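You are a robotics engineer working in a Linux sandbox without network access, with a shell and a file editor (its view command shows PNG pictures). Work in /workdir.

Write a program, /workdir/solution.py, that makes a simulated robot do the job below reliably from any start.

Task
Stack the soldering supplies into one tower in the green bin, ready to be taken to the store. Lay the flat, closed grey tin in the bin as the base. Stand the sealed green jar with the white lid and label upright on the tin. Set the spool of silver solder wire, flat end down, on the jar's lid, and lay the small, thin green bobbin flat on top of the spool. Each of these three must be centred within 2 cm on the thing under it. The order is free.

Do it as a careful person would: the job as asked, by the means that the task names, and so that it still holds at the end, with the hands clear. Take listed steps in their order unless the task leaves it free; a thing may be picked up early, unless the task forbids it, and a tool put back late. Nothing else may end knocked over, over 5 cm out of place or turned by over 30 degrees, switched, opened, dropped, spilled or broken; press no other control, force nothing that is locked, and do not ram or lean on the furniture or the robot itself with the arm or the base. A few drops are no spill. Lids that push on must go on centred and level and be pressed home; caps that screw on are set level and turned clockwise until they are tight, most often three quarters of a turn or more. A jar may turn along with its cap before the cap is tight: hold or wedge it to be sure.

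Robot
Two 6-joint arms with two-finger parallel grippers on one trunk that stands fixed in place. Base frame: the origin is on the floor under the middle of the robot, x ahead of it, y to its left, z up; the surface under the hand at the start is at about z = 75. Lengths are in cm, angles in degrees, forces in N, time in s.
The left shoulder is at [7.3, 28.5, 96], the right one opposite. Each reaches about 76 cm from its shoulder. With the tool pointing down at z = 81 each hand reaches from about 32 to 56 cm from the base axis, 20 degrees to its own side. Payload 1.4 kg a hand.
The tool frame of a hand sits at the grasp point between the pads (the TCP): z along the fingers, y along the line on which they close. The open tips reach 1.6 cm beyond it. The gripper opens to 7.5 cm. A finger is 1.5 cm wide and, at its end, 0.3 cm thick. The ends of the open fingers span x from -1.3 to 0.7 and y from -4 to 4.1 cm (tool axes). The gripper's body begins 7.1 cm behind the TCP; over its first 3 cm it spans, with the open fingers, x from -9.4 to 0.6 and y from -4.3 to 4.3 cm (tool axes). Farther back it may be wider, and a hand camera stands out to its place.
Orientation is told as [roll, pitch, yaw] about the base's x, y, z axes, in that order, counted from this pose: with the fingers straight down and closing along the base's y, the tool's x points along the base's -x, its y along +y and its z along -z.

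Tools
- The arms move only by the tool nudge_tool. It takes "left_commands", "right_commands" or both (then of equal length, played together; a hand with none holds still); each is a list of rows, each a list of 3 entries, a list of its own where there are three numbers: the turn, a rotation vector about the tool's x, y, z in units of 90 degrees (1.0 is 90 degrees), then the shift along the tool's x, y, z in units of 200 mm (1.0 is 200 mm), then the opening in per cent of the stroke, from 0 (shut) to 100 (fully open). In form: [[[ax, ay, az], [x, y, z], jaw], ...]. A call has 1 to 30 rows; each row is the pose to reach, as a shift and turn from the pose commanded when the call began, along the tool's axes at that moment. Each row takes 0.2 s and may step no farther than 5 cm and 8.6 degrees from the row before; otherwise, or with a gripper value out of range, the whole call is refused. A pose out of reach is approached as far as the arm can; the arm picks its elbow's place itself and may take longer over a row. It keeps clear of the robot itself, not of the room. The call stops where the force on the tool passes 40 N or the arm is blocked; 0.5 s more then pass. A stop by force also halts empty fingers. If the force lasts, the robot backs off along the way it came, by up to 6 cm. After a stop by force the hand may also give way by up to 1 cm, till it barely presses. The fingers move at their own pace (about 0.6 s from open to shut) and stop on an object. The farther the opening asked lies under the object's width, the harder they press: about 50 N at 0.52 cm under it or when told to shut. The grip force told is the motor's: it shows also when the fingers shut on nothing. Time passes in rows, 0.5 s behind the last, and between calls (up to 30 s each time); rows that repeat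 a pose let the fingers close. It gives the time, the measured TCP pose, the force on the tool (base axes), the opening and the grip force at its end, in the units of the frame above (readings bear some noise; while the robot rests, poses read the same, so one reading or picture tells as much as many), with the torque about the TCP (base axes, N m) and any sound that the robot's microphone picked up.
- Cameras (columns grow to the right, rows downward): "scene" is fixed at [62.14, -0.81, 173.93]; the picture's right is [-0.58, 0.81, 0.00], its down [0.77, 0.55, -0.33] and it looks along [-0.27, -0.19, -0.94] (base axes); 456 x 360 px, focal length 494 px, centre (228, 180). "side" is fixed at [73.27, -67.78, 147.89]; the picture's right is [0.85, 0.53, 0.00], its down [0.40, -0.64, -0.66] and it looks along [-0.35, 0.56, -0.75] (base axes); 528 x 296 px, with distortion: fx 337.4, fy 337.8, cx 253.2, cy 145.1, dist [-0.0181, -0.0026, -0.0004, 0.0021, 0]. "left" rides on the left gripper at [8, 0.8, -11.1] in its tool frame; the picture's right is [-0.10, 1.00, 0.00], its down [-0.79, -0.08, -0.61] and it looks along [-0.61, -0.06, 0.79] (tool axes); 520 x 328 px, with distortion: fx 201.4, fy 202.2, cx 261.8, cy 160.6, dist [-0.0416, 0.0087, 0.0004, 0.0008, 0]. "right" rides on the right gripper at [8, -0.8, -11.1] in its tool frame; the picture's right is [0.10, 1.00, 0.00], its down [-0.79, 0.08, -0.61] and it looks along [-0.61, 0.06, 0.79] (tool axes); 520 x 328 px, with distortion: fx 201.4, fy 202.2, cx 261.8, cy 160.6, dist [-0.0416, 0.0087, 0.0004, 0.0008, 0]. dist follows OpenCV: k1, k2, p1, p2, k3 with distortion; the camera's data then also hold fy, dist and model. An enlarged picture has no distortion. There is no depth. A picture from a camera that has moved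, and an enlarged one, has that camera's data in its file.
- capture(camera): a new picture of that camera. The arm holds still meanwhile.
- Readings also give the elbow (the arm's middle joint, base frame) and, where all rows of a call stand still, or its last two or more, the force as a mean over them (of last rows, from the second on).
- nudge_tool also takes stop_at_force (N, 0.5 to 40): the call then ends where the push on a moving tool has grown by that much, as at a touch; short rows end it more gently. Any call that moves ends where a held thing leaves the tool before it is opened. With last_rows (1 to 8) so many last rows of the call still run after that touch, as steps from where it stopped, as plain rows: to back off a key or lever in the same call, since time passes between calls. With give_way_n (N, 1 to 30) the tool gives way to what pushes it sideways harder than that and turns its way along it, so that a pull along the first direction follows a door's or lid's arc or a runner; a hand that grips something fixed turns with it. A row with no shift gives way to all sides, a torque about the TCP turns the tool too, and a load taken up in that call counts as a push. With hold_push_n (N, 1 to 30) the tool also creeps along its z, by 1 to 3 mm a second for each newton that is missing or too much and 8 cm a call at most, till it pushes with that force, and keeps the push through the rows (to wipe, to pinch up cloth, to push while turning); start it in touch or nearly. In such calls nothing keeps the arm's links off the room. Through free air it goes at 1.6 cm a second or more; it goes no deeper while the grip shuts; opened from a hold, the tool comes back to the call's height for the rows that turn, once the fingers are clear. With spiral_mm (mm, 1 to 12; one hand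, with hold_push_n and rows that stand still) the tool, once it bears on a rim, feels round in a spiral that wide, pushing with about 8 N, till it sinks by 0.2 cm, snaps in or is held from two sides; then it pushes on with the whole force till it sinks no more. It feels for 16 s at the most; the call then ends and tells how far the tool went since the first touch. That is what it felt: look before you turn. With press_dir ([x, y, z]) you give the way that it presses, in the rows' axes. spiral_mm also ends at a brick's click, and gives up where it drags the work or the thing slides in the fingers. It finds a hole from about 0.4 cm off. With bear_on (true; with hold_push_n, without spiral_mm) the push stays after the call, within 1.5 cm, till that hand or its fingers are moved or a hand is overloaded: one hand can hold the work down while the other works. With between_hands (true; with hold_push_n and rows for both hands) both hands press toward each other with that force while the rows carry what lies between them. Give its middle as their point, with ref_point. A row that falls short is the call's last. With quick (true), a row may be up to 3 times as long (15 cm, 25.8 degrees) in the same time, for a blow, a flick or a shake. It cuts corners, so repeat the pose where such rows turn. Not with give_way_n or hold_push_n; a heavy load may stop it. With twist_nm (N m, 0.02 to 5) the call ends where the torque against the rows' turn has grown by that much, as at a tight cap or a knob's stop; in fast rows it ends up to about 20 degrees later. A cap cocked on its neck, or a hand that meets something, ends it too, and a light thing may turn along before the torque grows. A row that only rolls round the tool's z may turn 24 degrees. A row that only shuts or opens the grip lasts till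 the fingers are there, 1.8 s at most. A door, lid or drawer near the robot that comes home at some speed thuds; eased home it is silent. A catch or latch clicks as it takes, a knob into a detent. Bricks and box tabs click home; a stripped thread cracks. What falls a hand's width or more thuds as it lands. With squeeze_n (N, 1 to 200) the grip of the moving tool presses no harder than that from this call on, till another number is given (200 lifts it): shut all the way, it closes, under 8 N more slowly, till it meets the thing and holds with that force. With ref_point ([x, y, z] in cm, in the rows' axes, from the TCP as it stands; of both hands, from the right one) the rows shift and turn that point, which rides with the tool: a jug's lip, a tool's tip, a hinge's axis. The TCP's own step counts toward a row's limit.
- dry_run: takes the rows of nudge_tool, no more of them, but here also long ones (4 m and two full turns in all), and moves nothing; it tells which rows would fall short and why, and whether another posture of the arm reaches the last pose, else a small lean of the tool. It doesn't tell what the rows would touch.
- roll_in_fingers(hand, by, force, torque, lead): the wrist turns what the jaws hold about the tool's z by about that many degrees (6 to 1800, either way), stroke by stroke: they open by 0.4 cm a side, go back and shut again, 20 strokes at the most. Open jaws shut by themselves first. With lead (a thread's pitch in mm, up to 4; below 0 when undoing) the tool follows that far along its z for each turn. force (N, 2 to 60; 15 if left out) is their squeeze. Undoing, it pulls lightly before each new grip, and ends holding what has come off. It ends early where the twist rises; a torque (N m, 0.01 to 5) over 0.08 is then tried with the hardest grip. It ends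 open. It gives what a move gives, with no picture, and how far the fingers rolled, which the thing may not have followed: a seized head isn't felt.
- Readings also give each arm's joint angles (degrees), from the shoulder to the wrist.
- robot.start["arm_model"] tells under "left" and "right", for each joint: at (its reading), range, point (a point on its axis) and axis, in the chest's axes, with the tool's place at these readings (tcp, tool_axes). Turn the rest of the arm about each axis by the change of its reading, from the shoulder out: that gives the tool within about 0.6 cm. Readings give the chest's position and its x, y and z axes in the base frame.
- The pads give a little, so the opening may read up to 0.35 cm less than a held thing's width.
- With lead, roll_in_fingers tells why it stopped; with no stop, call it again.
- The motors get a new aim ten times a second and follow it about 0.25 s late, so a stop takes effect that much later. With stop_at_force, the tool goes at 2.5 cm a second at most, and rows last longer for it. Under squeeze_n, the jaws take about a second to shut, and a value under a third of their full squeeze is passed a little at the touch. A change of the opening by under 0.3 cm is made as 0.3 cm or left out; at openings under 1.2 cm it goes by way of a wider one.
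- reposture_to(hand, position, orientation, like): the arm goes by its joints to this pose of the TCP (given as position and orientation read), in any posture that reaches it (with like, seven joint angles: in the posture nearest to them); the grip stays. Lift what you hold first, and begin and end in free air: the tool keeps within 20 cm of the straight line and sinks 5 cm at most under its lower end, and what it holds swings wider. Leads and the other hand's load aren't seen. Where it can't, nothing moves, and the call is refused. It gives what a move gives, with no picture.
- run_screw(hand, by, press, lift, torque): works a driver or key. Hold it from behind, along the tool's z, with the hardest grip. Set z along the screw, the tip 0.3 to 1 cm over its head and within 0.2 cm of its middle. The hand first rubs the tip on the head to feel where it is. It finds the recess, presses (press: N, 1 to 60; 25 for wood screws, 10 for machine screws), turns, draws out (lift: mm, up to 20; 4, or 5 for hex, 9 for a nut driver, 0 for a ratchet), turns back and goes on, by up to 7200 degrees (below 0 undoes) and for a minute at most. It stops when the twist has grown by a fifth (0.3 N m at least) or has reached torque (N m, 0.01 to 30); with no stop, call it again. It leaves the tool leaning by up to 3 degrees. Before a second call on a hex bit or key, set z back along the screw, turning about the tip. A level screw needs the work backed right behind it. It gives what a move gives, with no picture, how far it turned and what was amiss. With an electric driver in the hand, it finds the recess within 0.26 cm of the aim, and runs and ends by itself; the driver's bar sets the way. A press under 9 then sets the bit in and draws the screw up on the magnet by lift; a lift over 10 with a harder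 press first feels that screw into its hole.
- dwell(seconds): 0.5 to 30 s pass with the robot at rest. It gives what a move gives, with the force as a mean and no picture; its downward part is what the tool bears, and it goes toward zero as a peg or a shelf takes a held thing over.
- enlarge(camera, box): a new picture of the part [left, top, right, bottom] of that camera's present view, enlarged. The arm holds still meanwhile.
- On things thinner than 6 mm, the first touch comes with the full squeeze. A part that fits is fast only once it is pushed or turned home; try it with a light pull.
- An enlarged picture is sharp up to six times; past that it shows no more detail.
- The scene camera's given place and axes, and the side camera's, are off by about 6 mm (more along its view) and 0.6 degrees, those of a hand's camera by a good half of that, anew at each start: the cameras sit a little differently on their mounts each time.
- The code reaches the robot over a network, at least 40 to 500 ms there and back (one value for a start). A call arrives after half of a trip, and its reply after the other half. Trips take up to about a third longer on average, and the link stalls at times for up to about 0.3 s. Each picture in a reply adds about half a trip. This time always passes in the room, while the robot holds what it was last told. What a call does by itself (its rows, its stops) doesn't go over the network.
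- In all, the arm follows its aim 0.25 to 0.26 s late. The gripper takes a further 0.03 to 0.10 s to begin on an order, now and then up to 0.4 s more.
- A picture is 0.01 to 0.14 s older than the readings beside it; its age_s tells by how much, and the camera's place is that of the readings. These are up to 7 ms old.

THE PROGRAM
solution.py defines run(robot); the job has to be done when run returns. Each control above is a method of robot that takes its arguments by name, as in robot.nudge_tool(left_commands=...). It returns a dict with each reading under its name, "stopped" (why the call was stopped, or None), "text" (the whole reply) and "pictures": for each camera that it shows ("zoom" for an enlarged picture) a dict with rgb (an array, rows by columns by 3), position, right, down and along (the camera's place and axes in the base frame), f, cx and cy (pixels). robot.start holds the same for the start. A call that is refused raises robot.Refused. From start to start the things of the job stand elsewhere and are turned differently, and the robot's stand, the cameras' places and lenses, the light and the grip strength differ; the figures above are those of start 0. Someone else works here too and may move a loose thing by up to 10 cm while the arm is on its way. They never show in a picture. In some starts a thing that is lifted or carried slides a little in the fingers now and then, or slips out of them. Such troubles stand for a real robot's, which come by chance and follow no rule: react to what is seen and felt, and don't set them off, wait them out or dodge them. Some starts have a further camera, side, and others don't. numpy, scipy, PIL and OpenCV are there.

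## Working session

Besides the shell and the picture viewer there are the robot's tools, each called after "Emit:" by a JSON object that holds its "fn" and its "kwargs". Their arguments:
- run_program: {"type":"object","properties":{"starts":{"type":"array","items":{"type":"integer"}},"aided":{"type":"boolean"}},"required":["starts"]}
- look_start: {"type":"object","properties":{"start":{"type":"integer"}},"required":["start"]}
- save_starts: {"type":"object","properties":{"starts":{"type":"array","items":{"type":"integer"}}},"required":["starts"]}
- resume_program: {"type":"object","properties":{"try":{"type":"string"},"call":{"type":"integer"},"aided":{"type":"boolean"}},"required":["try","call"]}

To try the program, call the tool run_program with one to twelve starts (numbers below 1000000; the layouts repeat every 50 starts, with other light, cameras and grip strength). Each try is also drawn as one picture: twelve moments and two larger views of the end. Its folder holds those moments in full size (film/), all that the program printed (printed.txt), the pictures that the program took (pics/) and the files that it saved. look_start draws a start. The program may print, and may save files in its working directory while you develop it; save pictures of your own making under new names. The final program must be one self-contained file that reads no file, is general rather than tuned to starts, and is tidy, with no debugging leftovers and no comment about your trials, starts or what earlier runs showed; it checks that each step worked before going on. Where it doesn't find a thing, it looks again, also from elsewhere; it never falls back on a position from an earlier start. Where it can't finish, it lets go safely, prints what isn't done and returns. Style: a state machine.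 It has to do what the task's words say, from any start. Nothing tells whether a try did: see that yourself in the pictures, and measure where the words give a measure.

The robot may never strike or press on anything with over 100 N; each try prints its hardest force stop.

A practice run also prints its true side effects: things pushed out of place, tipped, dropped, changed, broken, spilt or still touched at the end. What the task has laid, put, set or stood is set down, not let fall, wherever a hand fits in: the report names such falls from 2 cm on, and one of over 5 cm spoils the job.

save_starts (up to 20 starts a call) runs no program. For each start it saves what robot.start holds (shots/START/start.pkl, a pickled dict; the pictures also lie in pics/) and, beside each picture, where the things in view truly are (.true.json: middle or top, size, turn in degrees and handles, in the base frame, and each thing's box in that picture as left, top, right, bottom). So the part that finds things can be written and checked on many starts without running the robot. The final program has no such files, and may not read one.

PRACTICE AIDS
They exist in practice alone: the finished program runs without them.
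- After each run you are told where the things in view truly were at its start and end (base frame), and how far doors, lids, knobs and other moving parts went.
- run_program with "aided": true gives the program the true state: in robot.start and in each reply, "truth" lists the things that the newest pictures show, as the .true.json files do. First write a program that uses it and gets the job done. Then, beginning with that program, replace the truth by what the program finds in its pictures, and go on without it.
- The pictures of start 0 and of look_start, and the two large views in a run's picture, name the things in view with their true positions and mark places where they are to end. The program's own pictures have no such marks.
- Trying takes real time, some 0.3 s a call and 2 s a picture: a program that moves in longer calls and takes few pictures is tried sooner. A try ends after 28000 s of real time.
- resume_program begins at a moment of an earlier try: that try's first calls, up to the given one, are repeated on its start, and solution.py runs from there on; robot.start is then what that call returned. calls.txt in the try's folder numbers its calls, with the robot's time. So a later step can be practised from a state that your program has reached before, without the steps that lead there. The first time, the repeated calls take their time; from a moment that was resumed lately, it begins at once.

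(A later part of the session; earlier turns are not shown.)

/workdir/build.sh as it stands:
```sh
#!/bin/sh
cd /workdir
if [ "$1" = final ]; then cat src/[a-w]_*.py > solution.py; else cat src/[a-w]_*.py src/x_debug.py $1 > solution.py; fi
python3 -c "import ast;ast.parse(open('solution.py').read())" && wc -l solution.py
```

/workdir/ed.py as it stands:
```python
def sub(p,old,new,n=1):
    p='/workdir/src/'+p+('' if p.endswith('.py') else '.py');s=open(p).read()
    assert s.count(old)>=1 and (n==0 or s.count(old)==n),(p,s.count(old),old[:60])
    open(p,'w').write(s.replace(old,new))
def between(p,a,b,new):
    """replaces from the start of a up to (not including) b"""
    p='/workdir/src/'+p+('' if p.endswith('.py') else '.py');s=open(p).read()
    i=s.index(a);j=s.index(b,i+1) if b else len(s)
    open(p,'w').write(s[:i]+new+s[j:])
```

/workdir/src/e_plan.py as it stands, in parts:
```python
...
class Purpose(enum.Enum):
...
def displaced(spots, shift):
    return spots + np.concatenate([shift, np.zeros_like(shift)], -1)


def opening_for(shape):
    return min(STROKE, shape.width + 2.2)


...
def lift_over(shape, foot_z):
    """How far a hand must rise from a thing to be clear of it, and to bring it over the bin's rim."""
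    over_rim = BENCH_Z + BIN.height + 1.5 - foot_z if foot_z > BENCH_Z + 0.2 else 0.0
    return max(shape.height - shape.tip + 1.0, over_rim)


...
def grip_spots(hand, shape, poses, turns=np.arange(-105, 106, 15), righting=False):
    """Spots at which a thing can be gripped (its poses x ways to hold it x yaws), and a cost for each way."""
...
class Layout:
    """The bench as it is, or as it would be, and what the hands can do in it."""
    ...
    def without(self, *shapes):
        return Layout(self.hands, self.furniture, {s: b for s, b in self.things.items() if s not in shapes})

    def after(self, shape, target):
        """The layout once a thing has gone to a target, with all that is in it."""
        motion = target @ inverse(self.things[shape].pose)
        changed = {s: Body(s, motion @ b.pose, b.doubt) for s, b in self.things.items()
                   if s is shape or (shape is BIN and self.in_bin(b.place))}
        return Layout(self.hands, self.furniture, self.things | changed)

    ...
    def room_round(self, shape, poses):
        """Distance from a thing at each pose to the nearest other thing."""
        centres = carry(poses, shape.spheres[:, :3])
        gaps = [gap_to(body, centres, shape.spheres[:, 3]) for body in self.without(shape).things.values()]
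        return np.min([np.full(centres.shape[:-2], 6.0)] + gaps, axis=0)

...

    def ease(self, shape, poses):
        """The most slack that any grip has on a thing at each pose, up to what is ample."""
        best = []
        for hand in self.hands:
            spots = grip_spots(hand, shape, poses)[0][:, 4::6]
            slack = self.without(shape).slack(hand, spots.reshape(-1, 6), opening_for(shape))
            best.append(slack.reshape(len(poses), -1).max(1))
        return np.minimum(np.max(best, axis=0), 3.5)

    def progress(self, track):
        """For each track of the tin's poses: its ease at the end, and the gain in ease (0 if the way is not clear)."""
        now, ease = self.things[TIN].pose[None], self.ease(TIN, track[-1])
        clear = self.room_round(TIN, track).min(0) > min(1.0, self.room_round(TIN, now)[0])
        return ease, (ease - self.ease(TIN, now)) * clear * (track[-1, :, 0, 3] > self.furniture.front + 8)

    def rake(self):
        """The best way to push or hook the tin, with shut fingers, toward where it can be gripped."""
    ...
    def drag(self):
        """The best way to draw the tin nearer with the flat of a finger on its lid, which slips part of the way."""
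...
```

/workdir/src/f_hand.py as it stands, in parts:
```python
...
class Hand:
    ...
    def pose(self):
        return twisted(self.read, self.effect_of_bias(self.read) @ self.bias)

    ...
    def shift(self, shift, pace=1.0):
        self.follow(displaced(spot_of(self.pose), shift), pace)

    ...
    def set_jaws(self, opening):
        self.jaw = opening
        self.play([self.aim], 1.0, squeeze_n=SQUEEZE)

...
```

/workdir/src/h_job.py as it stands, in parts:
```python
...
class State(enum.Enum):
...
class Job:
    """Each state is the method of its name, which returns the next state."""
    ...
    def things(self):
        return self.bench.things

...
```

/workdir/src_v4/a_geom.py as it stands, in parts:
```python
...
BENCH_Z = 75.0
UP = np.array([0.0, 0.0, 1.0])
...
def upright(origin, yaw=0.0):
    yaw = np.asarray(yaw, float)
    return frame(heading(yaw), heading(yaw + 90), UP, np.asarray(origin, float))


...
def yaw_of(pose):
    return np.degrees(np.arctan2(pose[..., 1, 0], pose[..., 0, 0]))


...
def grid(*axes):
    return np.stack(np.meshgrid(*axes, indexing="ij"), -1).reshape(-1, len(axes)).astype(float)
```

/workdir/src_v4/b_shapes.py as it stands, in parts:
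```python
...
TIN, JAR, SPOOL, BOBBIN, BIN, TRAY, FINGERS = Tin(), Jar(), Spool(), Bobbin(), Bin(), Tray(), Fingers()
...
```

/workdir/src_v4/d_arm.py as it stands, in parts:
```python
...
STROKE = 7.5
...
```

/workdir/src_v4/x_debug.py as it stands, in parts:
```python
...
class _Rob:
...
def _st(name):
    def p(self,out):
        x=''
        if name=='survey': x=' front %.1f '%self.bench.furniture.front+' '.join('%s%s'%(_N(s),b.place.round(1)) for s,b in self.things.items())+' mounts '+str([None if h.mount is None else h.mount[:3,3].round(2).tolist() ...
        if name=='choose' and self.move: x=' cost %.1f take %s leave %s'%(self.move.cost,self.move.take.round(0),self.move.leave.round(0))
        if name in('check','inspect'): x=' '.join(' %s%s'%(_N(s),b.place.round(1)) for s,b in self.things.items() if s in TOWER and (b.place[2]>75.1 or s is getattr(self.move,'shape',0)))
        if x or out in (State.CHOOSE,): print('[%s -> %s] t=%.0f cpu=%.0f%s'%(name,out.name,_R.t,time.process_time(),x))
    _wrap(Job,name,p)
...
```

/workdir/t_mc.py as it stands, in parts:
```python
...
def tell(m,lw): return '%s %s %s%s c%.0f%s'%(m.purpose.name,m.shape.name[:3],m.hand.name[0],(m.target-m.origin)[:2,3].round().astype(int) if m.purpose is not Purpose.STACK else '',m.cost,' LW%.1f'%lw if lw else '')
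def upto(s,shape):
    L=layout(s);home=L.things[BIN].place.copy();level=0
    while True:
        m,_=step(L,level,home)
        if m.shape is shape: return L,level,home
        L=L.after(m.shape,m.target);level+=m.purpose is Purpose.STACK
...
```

```bash
cd /workdir && grep "^19 " mc0.txt; cat > t_19.py <<'E'
import sys;sys.argv=['','0','1']
from t_mc import *
L,level,home=upto(19,TIN);print({s.name:b.place for s,b in L.things.items()},L.furniture.front)
for p in ([73.6,-23.1],[70.8,-19.1]):
    M=L.after(TIN,upright([*p,75],56))
    for _ in range(3):
        t=time.time();r=M.rake();t1=time.time();d=M.drag();print(M.things[TIN].place,yaw_of(M.things[TIN].pose).round(),'ease',M.ease(TIN,M.things[TIN].pose[None]),'room',M.room_round(TIN,M.things[TIN].pose[None]),r and (tell(r,0),r.take),d and (tell(d,0),d.take),'%.1f %.1f'%(t1-t,time.time()-t1))
        if not r: break
        M=M.after(TIN,r.target)
xs=np.arange(52,78,3.);ys=np.arange(-10,-36,-3.)
for yaw in (10,56):
  print('   ',xs)
  for y in ys: print(y,L.ease(TIN,upright(grid(xs,[y],[75]),yaw)).round(1))
E
python3 t_19.py; (python3 t_mc.py 1 6 > mc1.txt; python3 t_mc.py 2 6 > mc2.txt;python3 t_mc.py 3 8 > mc3.txt) >/dev/null 2>&1 &
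```

```text
19 [ 57.  -19.4] yaw56 room5.4: RAKE tin r[-5 -6] c13|RELAY tin r[-8 -3] c9|STACK tin r c2
19 [ 58.5 -25. ] yaw56 room6.0: RAKE tin r[-8  1] c15|RELAY tin r[-7 -4] c10|STACK tin r c2
19 [ 61.  -28.4] yaw56 room6.0: RAKE tin r[-2 -2] c19|RAKE tin r[-8  1] c14|STACK tin r c10
19 [ 64.2 -31.2] yaw56 room6.0: RAKE tin r[-7  4] c17|RAKE tin r[-8  1] c13|STACK tin r c9
19 [ 69.3 -32.1] yaw56 room6.0: RAKE tin r[-2  6] c53|RAKE tin r[-6 -5] c24|RAKE tin r[-7 -3] c16|RELAY tin r[-10   2] c11|STACK tin r c2
19 [ 73.5 -28.5] yaw56 room6.0: RAKE tin r[-5  5] c53|RAKE tin r[-4 -3] c54|RAKE tin r[-7 -3] c21|RAKE tin r[-3 -4] c14|STACK tin r c10
19 [ 73.6 -23.1] yaw56 room6.0: RAKE tin r[-2  6] c53|RAKE tin r[0 2] c54|FAIL
19 [ 70.8 -19.1] yaw56 room6.0: RAKE tin r[-2  6] c53|FAIL
19 [ 67.3 -14.6] yaw56 room6.0: RAKE tin r[-1  1] c54|RAKE tin r[-5  1] c54|RAKE tin r[-3 -4] c54|RAKE tin r[-6 -5] c17|RAKE tin r[-4 -6] c10|STACK tin r c6
19 [ 61.3 -15.3] yaw56 room6.0: RAKE tin r[-4 -3] c21|RAKE tin r[-6 -5] c14|STACK tin r c9
{'tin': array([ 65.5, -24.1,  75. ]), 'jar': array([ 36., -12.,  75.]), 'spool': array([32.,  0., 75.]), 'bobbin': array([ 48.8, -13. ,  75. ]), 'bin': array([49.3,  5. , 75. ]), 'tray': array([59.3, 40. , 75. ])} 15
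[ 73.6 -23.1  75. ] 56.0 ease [-7.47] room [6.] ('RAKE tin r[-2  6] c-4', array([ 73.03, -28.84,  76.59,  75.83,   0.  , -52.  ])) ('DRAG tin r[-4  1] c-5', array([ 72.02, -28.13,  77.5 , -64.17,   0.  ,  60.  ])) 0.1 3.9
[ 71.58 -16.72  75.  ] 31.0 ease [-0.16] room [6.] ('RAKE tin r[0 2] c3', array([ 69.06, -22.95,  76.59, -58.55,   0.  ,  52.  ])) ('DRAG tin r[-3 -2] c1', array([ 70.43, -14.55,  77.69,  81.45,   0.  , -52.  ])) 0.1 3.9
[ 71.1  -15.04  75.  ] 20.0 ease [0.66] room [6.] None None 0.0 0.0
[ 70.8 -19.1  75. ] 56.0 ease [-2.8] room [6.] ('RAKE tin r[-2  6] c1', array([ 70.22, -24.92,  76.59,  79.55,   0.  , -52.  ])) ('DRAG tin r[-3  2] c-1', array([ 69.07, -24.6 ,  77.69, -60.45,   0.  ,  52.  ])) 0.1 4.6
[ 68.78 -12.72  75.  ] 31.0 ease [0.76] room [6.] None None 0.0 0.0
    [52. 55. 58. 61. 64. 67. 70. 73. 76.]
-10.0 [-0.3  0.5  0.5  0.7  0.3  0.1  0.7 -0.8 -5.1]
-13.0 [ 1.   0.5  1.8  0.7  0.7  0.6  0.6  0.4 -3.9]
-16.0 [-0.6  0.6  2.1  0.7  0.6  0.6  0.6  0.2 -2.8]
-19.0 [-0.1  1.3  2.1  0.7  0.6  0.6  0.6  0.1 -2.1]
-22.0 [ 2.8  2.4  2.1  0.7  0.6  0.6  0.6  0.  -1.5]
-25.0 [ 3.5  2.4  2.2  0.7  0.6  0.6  0.6 -0.  -1.2]
-28.0 [ 3.5  2.5  2.2  0.7  0.7  0.7  0.7 -0.  -1.1]
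-31.0 [ 3.5  2.4  2.1  0.7  0.7  0.7  0.7 -0.1 -1.2]
-34.0 [ 3.5  2.4  2.1  0.8  0.7  0.7  0.7 -0.1 -1.6]
    [52. 55. 58. 61. 64. 67. 70. 73. 76.]
-10.0 [  1.    0.9   1.5   1.5   0.3  -0.3  -2.2  -6.7 -11.1]
-13.0 [ -0.6  -0.4   1.6   1.7   0.2  -0.5  -1.7  -6.2 -10.7]
-16.0 [ -0.3   0.4   1.9   1.7  -0.   -0.7  -1.5  -6.  -10.5]
-19.0 [  2.2   2.1   2.1   1.5  -0.2  -0.9  -1.6  -6.1 -10.6]
-22.0 [  2.4   2.4   2.4   1.2  -0.4  -1.1  -1.9  -6.4 -10.9]
-25.0 [  2.4   2.4   2.4   0.9  -0.7  -1.2  -2.5  -7.  -11.4]
-28.0 [  2.7   2.6   2.4   0.5  -0.9  -1.4  -3.4  -7.8 -12.2]
-31.0 [  3.1   2.9   2.4   0.2  -1.   -1.4  -4.5  -8.8 -13.2]
-34.0 [  3.5   2.9   2.   -0.2  -1.2  -1.6  -5.8 -10.1 -14.4]
```

```bash
cd /workdir && cat > t_e.py <<'E'
from ed import *
between('e_plan','    def progress(self, track):','    def rake(self):','''    def progress(self, track):
        """For each track of the tin's poses: its ease at the end, and what it gains in ease and nearness, if clear."""
        now = self.things[TIN].pose[None]
        ends = np.concatenate([now, track[-1]])
        ease, distance = self.ease(TIN, ends), np.min([hand.distance(ends[:, :3, 3]) for hand in self.hands], axis=0)
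        merit = ease - 0.25 * np.maximum(distance, 56)
        clear = self.room_round(TIN, track).min(0) > min(1.0, self.room_round(TIN, now)[0])
        return ease[1:], (merit[1:] - merit[0]) * clear * (ends[1:, 0, 3] > self.furniture.front + 8)

''')
E
python3 t_e.py; timeout 570 python3 t_mc.py 0 10 19; wc -l mc?.txt
```

```text
19 [ 57.  -19.4] yaw56 room5.4: RAKE tin r[-5 -6] c13|RELAY tin r[-8 -3] c9|STACK tin r c2
19 [ 58.5 -25. ] yaw56 room6.0: RAKE tin r[-8  1] c15|RELAY tin r[-7 -4] c10|STACK tin r c2
19 [ 61.  -28.4] yaw56 room6.0: RAKE tin r[-2 -2] c19|RAKE tin r[-8  1] c14|STACK tin r c10
19 [ 64.2 -31.2] yaw56 room6.0: RAKE tin r[-7  4] c17|RAKE tin r[-8  1] c13|STACK tin r c9
19 [ 69.3 -32.1] yaw56 room6.0: RAKE tin r[-5  5] c53|RAKE tin r[-2 -2] c54|RAKE tin r[-4 -3] c23|RAKE tin r[-3 -4] c15|RELAY tin r[-12   0] c11|STACK tin r c2
19 [ 73.5 -28.5] yaw56 room6.0: RAKE tin r[-5  5] c53|RAKE tin r[-6 -5] c27|RAKE tin r[-2 -1] c22|RAKE tin r[-7 -4] c15|STACK tin r c10
19 [ 73.6 -23.1] yaw56 room6.0: RAKE tin r[-5  5] c53|RAKE tin r[-6 -5] c54|RAKE tin r[-3 -4] c20|RAKE tin r[-7 -4] c13|STACK tin r c9
19 [ 70.8 -19.1] yaw56 room6.0: RAKE tin r[-3  3] c53|RAKE tin r[-2  2] c54|RAKE tin r[-3 -4] c54|RAKE tin r[-2  0] c27|RAKE tin r[-6 -5] c17|RELAY tin r[-10  -6] c12|STACK tin r c2
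19 [ 67.3 -14.6] yaw56 room6.0: RAKE tin r[-7  4] c53|RAKE tin r[-2  1] c54|FAIL
19 [ 61.3 -15.3] yaw56 room6.0: RAKE tin r[-2  0] c54|RAKE tin r[-6 -5] c17|RAKE tin r[-4 -6] c10|STACK tin r c6
  445 mc0.txt
  125 mc1.txt
  570 total
```

```bash
cd /workdir && sed -i 's/for p in (.*/for p in ([67.3,-14.6],):/; /^xs=/,$d' t_19.py && python3 t_19.py; grep -E "FAIL|LW" mc1.txt
```

```text
{'tin': array([ 65.5, -24.1,  75. ]), 'jar': array([ 36., -12.,  75.]), 'spool': array([32.,  0., 75.]), 'bobbin': array([ 48.8, -13. ,  75. ]), 'bin': array([49.3,  5. , 75. ]), 'tray': array([59.3, 40. , 75. ])} 15
[ 67.3 -14.6  75. ] 56.0 ease [-0.74] room [6.] ('RAKE tin r[-7  4] c1', array([ 69.61, -17.57,  76.59, -55.9 ,   0.  ,  52.  ])) ('DRAG tin r[-4  0] c-3', array([ 66.23, -19.27,  77.69, -55.9 ,   0.  ,  52.  ])) 0.1 6.8
[ 60.67 -10.13  75.  ] 56.0 ease [1.5] room [3.12] ('RAKE tin r[-2  1] c3', array([ 64.18, -11.54,  76.59, -50.02,   0.  ,  52.  ])) ('DRAG tin r[-2 -3] c1', array([ 60.6 , -13.53,  77.69, -50.02,   0.  ,  52.  ])) 0.1 0.6
[58.63 -9.13 75.  ] 63.0 ease [1.85] room [1.67] None None 0.0 0.0
```

```bash
cd /workdir && cat > t_e.py <<'E'
from ed import *
between('e_plan','    def progress(self, track):','    def rake(self):','''    def progress(self, track):
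        """For each track of the tin's poses: its ease at the end, and, if it is clear, how much better that end is."""
        ends = np.concatenate([self.things[TIN].pose[None], track[-1]])
        ease, room = self.ease(TIN, ends), self.room_round(TIN, ends)
        distance = np.min([hand.distance(ends[:, :3, 3]) for hand in self.hands], axis=0)
        merit = ease + 0.4 * room - 0.25 * np.maximum(distance, 56)
        clear = (self.room_round(TIN, track).min(0) > min(1.0, room[0])) & (ends[1:, 0, 3] > self.furniture.front + 8)
        return ease[1:], (merit[1:] - merit[0]) * clear

''')
E
python3 t_e.py; timeout 570 python3 t_mc.py 0 10 19; wc -l mc?.txt
```

```text
19 [ 57.  -19.4] yaw56 room5.4: RAKE tin r[-5 -6] c13|RELAY tin r[-8 -3] c9|STACK tin r c2
19 [ 58.5 -25. ] yaw56 room6.0: RAKE tin r[-6 -5] c13|STACK tin r c8
19 [ 61.  -28.4] yaw56 room6.0: RAKE tin r[-2 -2] c19|RAKE tin r[-8  1] c14|STACK tin r c10
19 [ 64.2 -31.2] yaw56 room6.0: RAKE tin r[-7  4] c17|RAKE tin r[-8  1] c14|STACK tin r c9
19 [ 69.3 -32.1] yaw56 room6.0: RAKE tin r[-5  5] c53|RAKE tin r[-2 -2] c54|RAKE tin r[-4 -3] c23|RAKE tin r[-3 -4] c15|RELAY tin r[-12   0] c11|STACK tin r c2
19 [ 73.5 -28.5] yaw56 room6.0: RAKE tin r[-5  5] c53|RAKE tin r[-6 -5] c27|RAKE tin r[-2 -1] c22|RAKE tin r[-7 -4] c15|STACK tin r c10
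19 [ 73.6 -23.1] yaw56 room6.0: RAKE tin r[-5  5] c53|RAKE tin r[-6 -5] c54|RAKE tin r[-3 -4] c20|RAKE tin r[-7 -4] c13|STACK tin r c9
19 [ 70.8 -19.1] yaw56 room6.0: RAKE tin r[-3  3] c53|RAKE tin r[-2  2] c54|RAKE tin r[-3 -4] c54|RAKE tin r[-2  0] c27|RELAY tin r[-16 -10] c23|STACK tin r c2
19 [ 67.3 -14.6] yaw56 room6.0: RAKE tin r[-5 -6] c53|RAKE tin r[-1  1] c54|FAIL
19 [ 61.3 -15.3] yaw56 room6.0: RAKE tin r[-2 -1] c27|RELAY tin r[-15  -7] c23|STACK tin r c2
  445 mc0.txt
  187 mc1.txt
   77 mc2.txt
  709 total
```

```bash
cd /workdir && cat > t_e.py <<'E'
from ed import *
between('e_plan','    def ease(self, shape, poses):','    def progress(','''    def ease(self, poses):
        """The most slack that any grip has on the tin at each pose, up to what is ample."""
        best, heights = [], np.outer([0, lift_over(TIN, BENCH_Z)], UP)
        for hand in self.hands:
            spots = displaced(grip_spots(hand, TIN, poses)[0][:, 4::3, :, None], heights)
            slack = self.without(TIN).slack(hand, spots.reshape(-1, 6), opening_for(TIN))
            best.append(slack.reshape(len(poses), -1, 2).min(2).max(1))
        return np.minimum(np.max(best, axis=0), 3.5)

''')
sub('e_plan','self.ease(TIN, ends)','self.ease(ends)')
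E
python3 t_e.py; timeout 570 python3 t_mc.py 0 10 19; wc -l mc?.txt;grep -E "FAIL|LW" mc[123].txt
```

```text
19 [ 57.  -19.4] yaw56 room5.4: RAKE tin r[-5 -6] c13|RAKE tin r[-1  2] c9|STACK tin r c5
19 [ 58.5 -25. ] yaw56 room6.0: RAKE tin r[-5 -6] c15|RAKE tin r[-3  4] c9|STACK tin r c6
19 [ 61.  -28.4] yaw56 room6.0: RAKE tin r[-2 -2] c19|RELAY spo l[-4 -4] c14|STACK tin r c11
19 [ 64.2 -31.2] yaw56 room6.0: RAKE tin r[-3 -4] c20|RAKE tin r[-8  2] c14|RAKE tin r[-3  3] c9|STACK tin r c6
19 [ 69.3 -32.1] yaw56 room6.0: RAKE tin r[-3  3] c53|RAKE tin r[-2 -1] c54|RAKE tin r[-4  1] c20|RAKE tin r[-5  5] c14|RELAY tin r[-11  -4] c10|STACK tin r c2
19 [ 73.5 -28.5] yaw56 room6.0: RAKE tin r[-1  1] c53|RAKE tin r[-2  1] c54|RAKE tin r[-6  5] c54|RAKE tin r[-2 -2] c54|RAKE tin r[-1 -2] c22|RAKE tin r[-7 -4] c15|RELAY tin r[-11   1] c11|STACK tin r c2
19 [ 73.6 -23.1] yaw56 room6.0: RAKE tin r[-2  2] c53|RAKE tin r[-6  5] c54|RAKE tin r[-5  1] c54|RAKE tin r[-2 -4] c21|RAKE tin r[-6 -5] c15|RELAY tin r[-9 -3] c10|STACK tin r c2
19 [ 70.8 -19.1] yaw56 room6.0: RAKE tin r[-7  4] c54|RAKE tin r[-2  1] c54|RAKE tin r[-1 -2] c27|RELAY tin r[-17  -9] c23|STACK tin r c2
19 [ 67.3 -14.6] yaw56 room6.0: RAKE tin r[-2  2] c54|RAKE tin r[-3 -4] c54|RAKE tin r[-2  1] c54|RAKE tin r[-5 -6] c20|RAKE tin r[-4 -3] c12|RELAY tin r[-8 -4] c8|STACK tin r c2
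19 [ 61.3 -15.3] yaw56 room6.0: RAKE tin r[-1 -2] c23|RELAY spo l[-4 -4] c17|STACK tin r c14
  445 mc0.txt
  187 mc1.txt
  197 mc2.txt
  325 mc3.txt
 1154 total
```

```bash
cd /workdir && sed -i 's/merit = ease + 0.4 \* room - 0.25 \* np.maximum(distance, 56)/merit = ease + 0.4 * room - 0.35 * np.maximum(distance, 54)/' src/e_plan.py; pgrep -f t_mc.py; grep -cE "FAIL|LW" mc[123].txt; timeout 570 python3 t_plan.py > plan5.txt; grep -E "RAKE|DRAG|FAIL|NOBACK" plan5.txt | cut -c1-260; wc -l plan5.txt; nohup python3 t_mc.py 0 10 > mc0b.txt 2>&1 &
```

```text
mc1.txt:0
mc2.txt:0
mc3.txt:0
1 18s RAKE(-6,-4) tin r l0 b-52 c17|RELAY(-4,-7) jar l l20 c11|tin r l44 c7|jar l l38 c1|spo l l38 c1|bob l l38 c2
4 9s RAKE(-7,-3) tin r l0 b52 c11|RAKE(-1,-1) tin r l40 c7|tin r l30 c4|jar r l25 c0|spo r l25 c0|bob r l25 c0
5 35s RELAY(-19,1) jar l l25 c1|SLIDE(-12,3) bin r l56 c9|RAKE(-1,-2) tin r l0 b-60 c53|RAKE(0,-2) tin r l0 b52 c53|DRAG(-3,0) tin r l0 b-52 c53|RAKE(-6,3) tin r l0 b-52 c14|RAKE(-4,1) tin r l0 b52 c11|tin r l47 c8|jar l l34 c1|spo l l34 c1|bob l l34 c1|back l
17 14s RAKE(-7,0) tin r l0 b52 c11|RELAY(-20,-11) tin r l25 c8|tin l l20 c1|jar l l20 c0|spo l l20 c0|bob l l20 c0
18 12s RAKE(-4,1) tin l l0 b40 c10|RELAY(-6,0) tin r l38 c7|tin l l20 c2|jar l l20 c0|spo l l20 c1|bob l l20 c0
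19 37s RELAY(-7,-12) spo l l20 c1|RELAY(-10,-15) jar r l25 c1|SLIDE(-15,0) bin r l56 c11|RAKE(-7,0) tin r l0 b-52 c20|RAKE(-5,-5) tin r l0 b52 c15|RAKE(-4,1) tin r l0 b40 c9|tin r l34 c6|jar r l30 c0|spo l l30 c0|bob r l30 c1|back l l52 c7
21 5s RAKE(-7,-1) tin r l0 b-52 c7|tin r l30 c3|jar r l30 c0|spo r l30 c0|bob r l30 c1
22 10s RAKE(-5,-5) tin l l0 b52 c10|RELAY(-4,3) tin r l34 c7|tin l l25 c2|jar l l25 c0|spo l l25 c1|bob l l25 c0
25 6s RAKE(-1,-3) tin r l40 c7|tin l l30 c3|jar l l25 c0|spo l l25 c0|bob l l25 c0
28 15s RAKE(-4,1) tin r l0 b-40 c11|RELAY(-10,-2) tin r l34 c7|tin l l20 c2|jar l l20 c0|spo l l20 c0|bob l l20 c0
31 24s SLIDE(-3,0) bin l l32 c1|RAKE(-6,0) tin r l0 b60 c53|RAKE(-7,-1) tin r l0 b52 c19|RELAY(-9,-7) jar r l20 c14|tin r l44 c10|jar l l38 c1|spo l l38 c2|bob l l41 c2
33 12s RELAY(-16,2) jar r l20 c1|SLIDE(-15,3) bin l l44 c4|RAKE(-7,-3) tin r l0 b-52 c9|tin r l30 c6|jar l l25 c0|spo l l30 c0|bob l l30 c0|back l l36 c2
35 14s RELAY(-14,2) jar r l34 c2|SLIDE(-15,-3) bin r l56 c8|RAKE(-2,3) tin r l0 b52 c14|tin r l41 c10|jar r l34 c1|spo l l44 c2|bob r l38 c1|back r l48 c6
37 14s RELAY(-16,0) jar l l30 c1|SLIDE(-15,3) bin l l56 c10|RAKE(-4,1) tin r l0 b52 c13|RELAY(-20,-5) tin r l41 c10|tin l l30 c3|jar l l30 c0|spo l l34 c2|bob l l34 c1|back l l48 c6
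46 9s RAKE(-4,-6) tin r l0 b52 c10|RELAY(-6,4) tin r l38 c7|tin r l20 c1|jar r l20 c0|spo r l20 c0|bob r l20 c1
50 plan5.txt
```

```bash
sleep 575
```

```text
(no output)
```

```bash
sleep 575
```

```text
(no output)
```

```bash
sleep 575
```

```text
(no output)
```

```bash
cd /workdir && for i in $(seq 57); do pgrep -f t_mc.py >/dev/null || break; sleep 10; done; wc -l mc0b.txt; grep -E "FAIL|DRAG|LW|Error" mc0b.txt | cut -c1-230; for f in mc0.txt mc0b.txt; do grep -o RAKE $f | wc -l; grep -o RELAY $f | wc -l; done
```

```text
445 mc0b.txt
1 [ 76.2 -17.3] yaw42 room6.0: RAKE tin r[-2  4] c53|DRAG tin r[-4 -1] c29|RAKE tin r[-7 -2] c16|RELAY jar l[-4 -7] c10|STACK tin r c6
1 [ 79.  -12.6] yaw42 room6.0: RAKE tin r[-2  3] c53|DRAG tin r[-4 -1] c53|DRAG tin r[-4 -1] c27|RAKE tin r[-7 -1] c16|RELAY jar l[-4 -7] c10|STACK tin r c6
1 [75.5 -8.4] yaw42 room4.6: RAKE tin r[-1  2] c54|DRAG tin r[-2 -3] c53|DRAG tin r[-3 -2] c30|RAKE tin r[-7 -3] c16|RELAY jar l[-4 -7] c10|STACK tin r c6
5 [ 81.5 -29.9] yaw-44 room6.0: RAKE tin r[-1 -7] c54|DRAG tin r[-4  2] c53|DRAG tin r[-4  0] c53|RAKE tin r[-6 -5] c19|RAKE tin r[-7 -4] c11|STACK tin r c7
5 [ 85.1 -25.7] yaw-44 room6.0: DRAG tin r[-4  0] c56|RAKE tin r[-1 -7] c53|DRAG tin r[-4  0] c53|DRAG tin r[-4  0] c53|RAKE tin r[-6 -5] c16|RAKE tin r[-7  2] c10|STACK tin r c7
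5 [ 85.5 -21. ] yaw-44 room6.0: DRAG tin r[-4  0] c59|DRAG tin r[-4  0] c53|RAKE tin r[-4 -6] c53|RAKE tin r[-6 -5] c21|RAKE tin r[-7  2] c10|STACK tin r c7
5 [ 83.3 -17.4] yaw-44 room6.0: DRAG tin r[-3 -2] c54|RAKE tin r[-1 -7] c53|RAKE tin r[-1 -4] c54|DRAG tin r[-4 -1] c53|RAKE tin r[-4 -7] c26|RAKE tin r[-8  1] c10|STACK tin r c7
5 [ 80.5 -14. ] yaw-44 room6.0: DRAG tin r[-4 -1] c53|RAKE tin r[-1 -7] c53|RAKE tin r[ 0 -2] c54|DRAG tin r[-4  0] c53|RAKE tin r[-7  2] c11|STACK tin r c8
21 [ 77.3 -28.4] yaw-158 room6.0: RAKE tin r[-1  2] c54|DRAG tin r[-4  0] c17|RAKE tin r[-7 -3] c12|RAKE tin r[-4 -3] c7|STACK tin r c4
21 [ 78.4 -23.4] yaw-158 room6.0: DRAG tin r[-4  0] c23|RAKE tin r[-2  2] c19|RELAY jar l[-6  6] c15|STACK tin r c10
21 [ 75.2 -18.6] yaw-158 room2.9: DRAG tin r[-3 -2] c16|RELAY tin r[-21  -7] c13|STACK tin r c3
22 [68.1  8.4] yaw51 room1.7: DRAG tin r[-2 -3] c22|RAKE tin l[-7 -4] c12|RELAY tin r[-5 -1] c8|STACK tin l c2
31 [ 79.7 -17.9] yaw-83 room6.0: DRAG tin r[-3 -2] c53|RAKE tin r[-7  0] c53|RAKE tin r[-8  2] c21|RELAY jar r[-9 -7] c16|STACK tin r c12
31 [ 83.3 -14.1] yaw-83 room6.0: DRAG tin r[-4  2] c59 LW1.0|DRAG tin r[-4  2] c53|DRAG tin r[-4  0] c53|RAKE tin r[-7  0] c30|RAKE tin r[-8 -1] c20|RELAY jar r[-9 -7] c15|STACK tin r c10
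31 [80.9 -9.5] yaw-83 room5.1: DRAG tin r[-4  0] c58|DRAG tin r[-4  0] c53|RAKE tin r[-4  0] c53|RAKE tin r[-5 -1] c24|RAKE tin r[-8 -2] c18|RELAY jar r[-13   1] c14|STACK tin r c10
31 [ 77.3 -22.2] yaw-83 room6.0: DRAG tin r[-4  0] c53|RAKE tin r[-7 -2] c53|RAKE tin r[-8  0] c19|RELAY jar r[-9 -7] c14|STACK tin r c10
35 [ 80.3 -24.5] yaw-137 room6.0: RAKE tin r[-2  3] c53|DRAG tin r[-4  0] c24|RAKE tin r[-6 -5] c14|RAKE tin r[-7 -3] c7|STACK tin r c4
35 [ 80.4 -18.6] yaw-137 room6.0: RAKE tin r[-2  3] c54|DRAG tin r[-3 -2] c25|DRAG tin r[-3 -2] c17|RELAY jar l[-4  4] c14|STACK tin r c9
35 [ 77.6 -13.5] yaw-137 room3.7: RAKE tin r[-1  2] c55|DRAG tin r[-2 -3] c27|DRAG tin r[-3 -2] c17|RELAY jar l[-4  4] c14|STACK tin r c9
37 [73.1 -3. ] yaw76 room3.6: RAKE tin r[-3  1] c53|RAKE tin r[-2  1] c19|DRAG tin r[-3 -3] c14|RELAY tin r[-23  -8] c11|STACK tin l c3
41 [69.1 -4.6] yaw41 room2.7: DRAG tin r[-2 -4] c16|RELAY jar l[  1 -11] c11|STACK tin r c6
216
221
223
209
```

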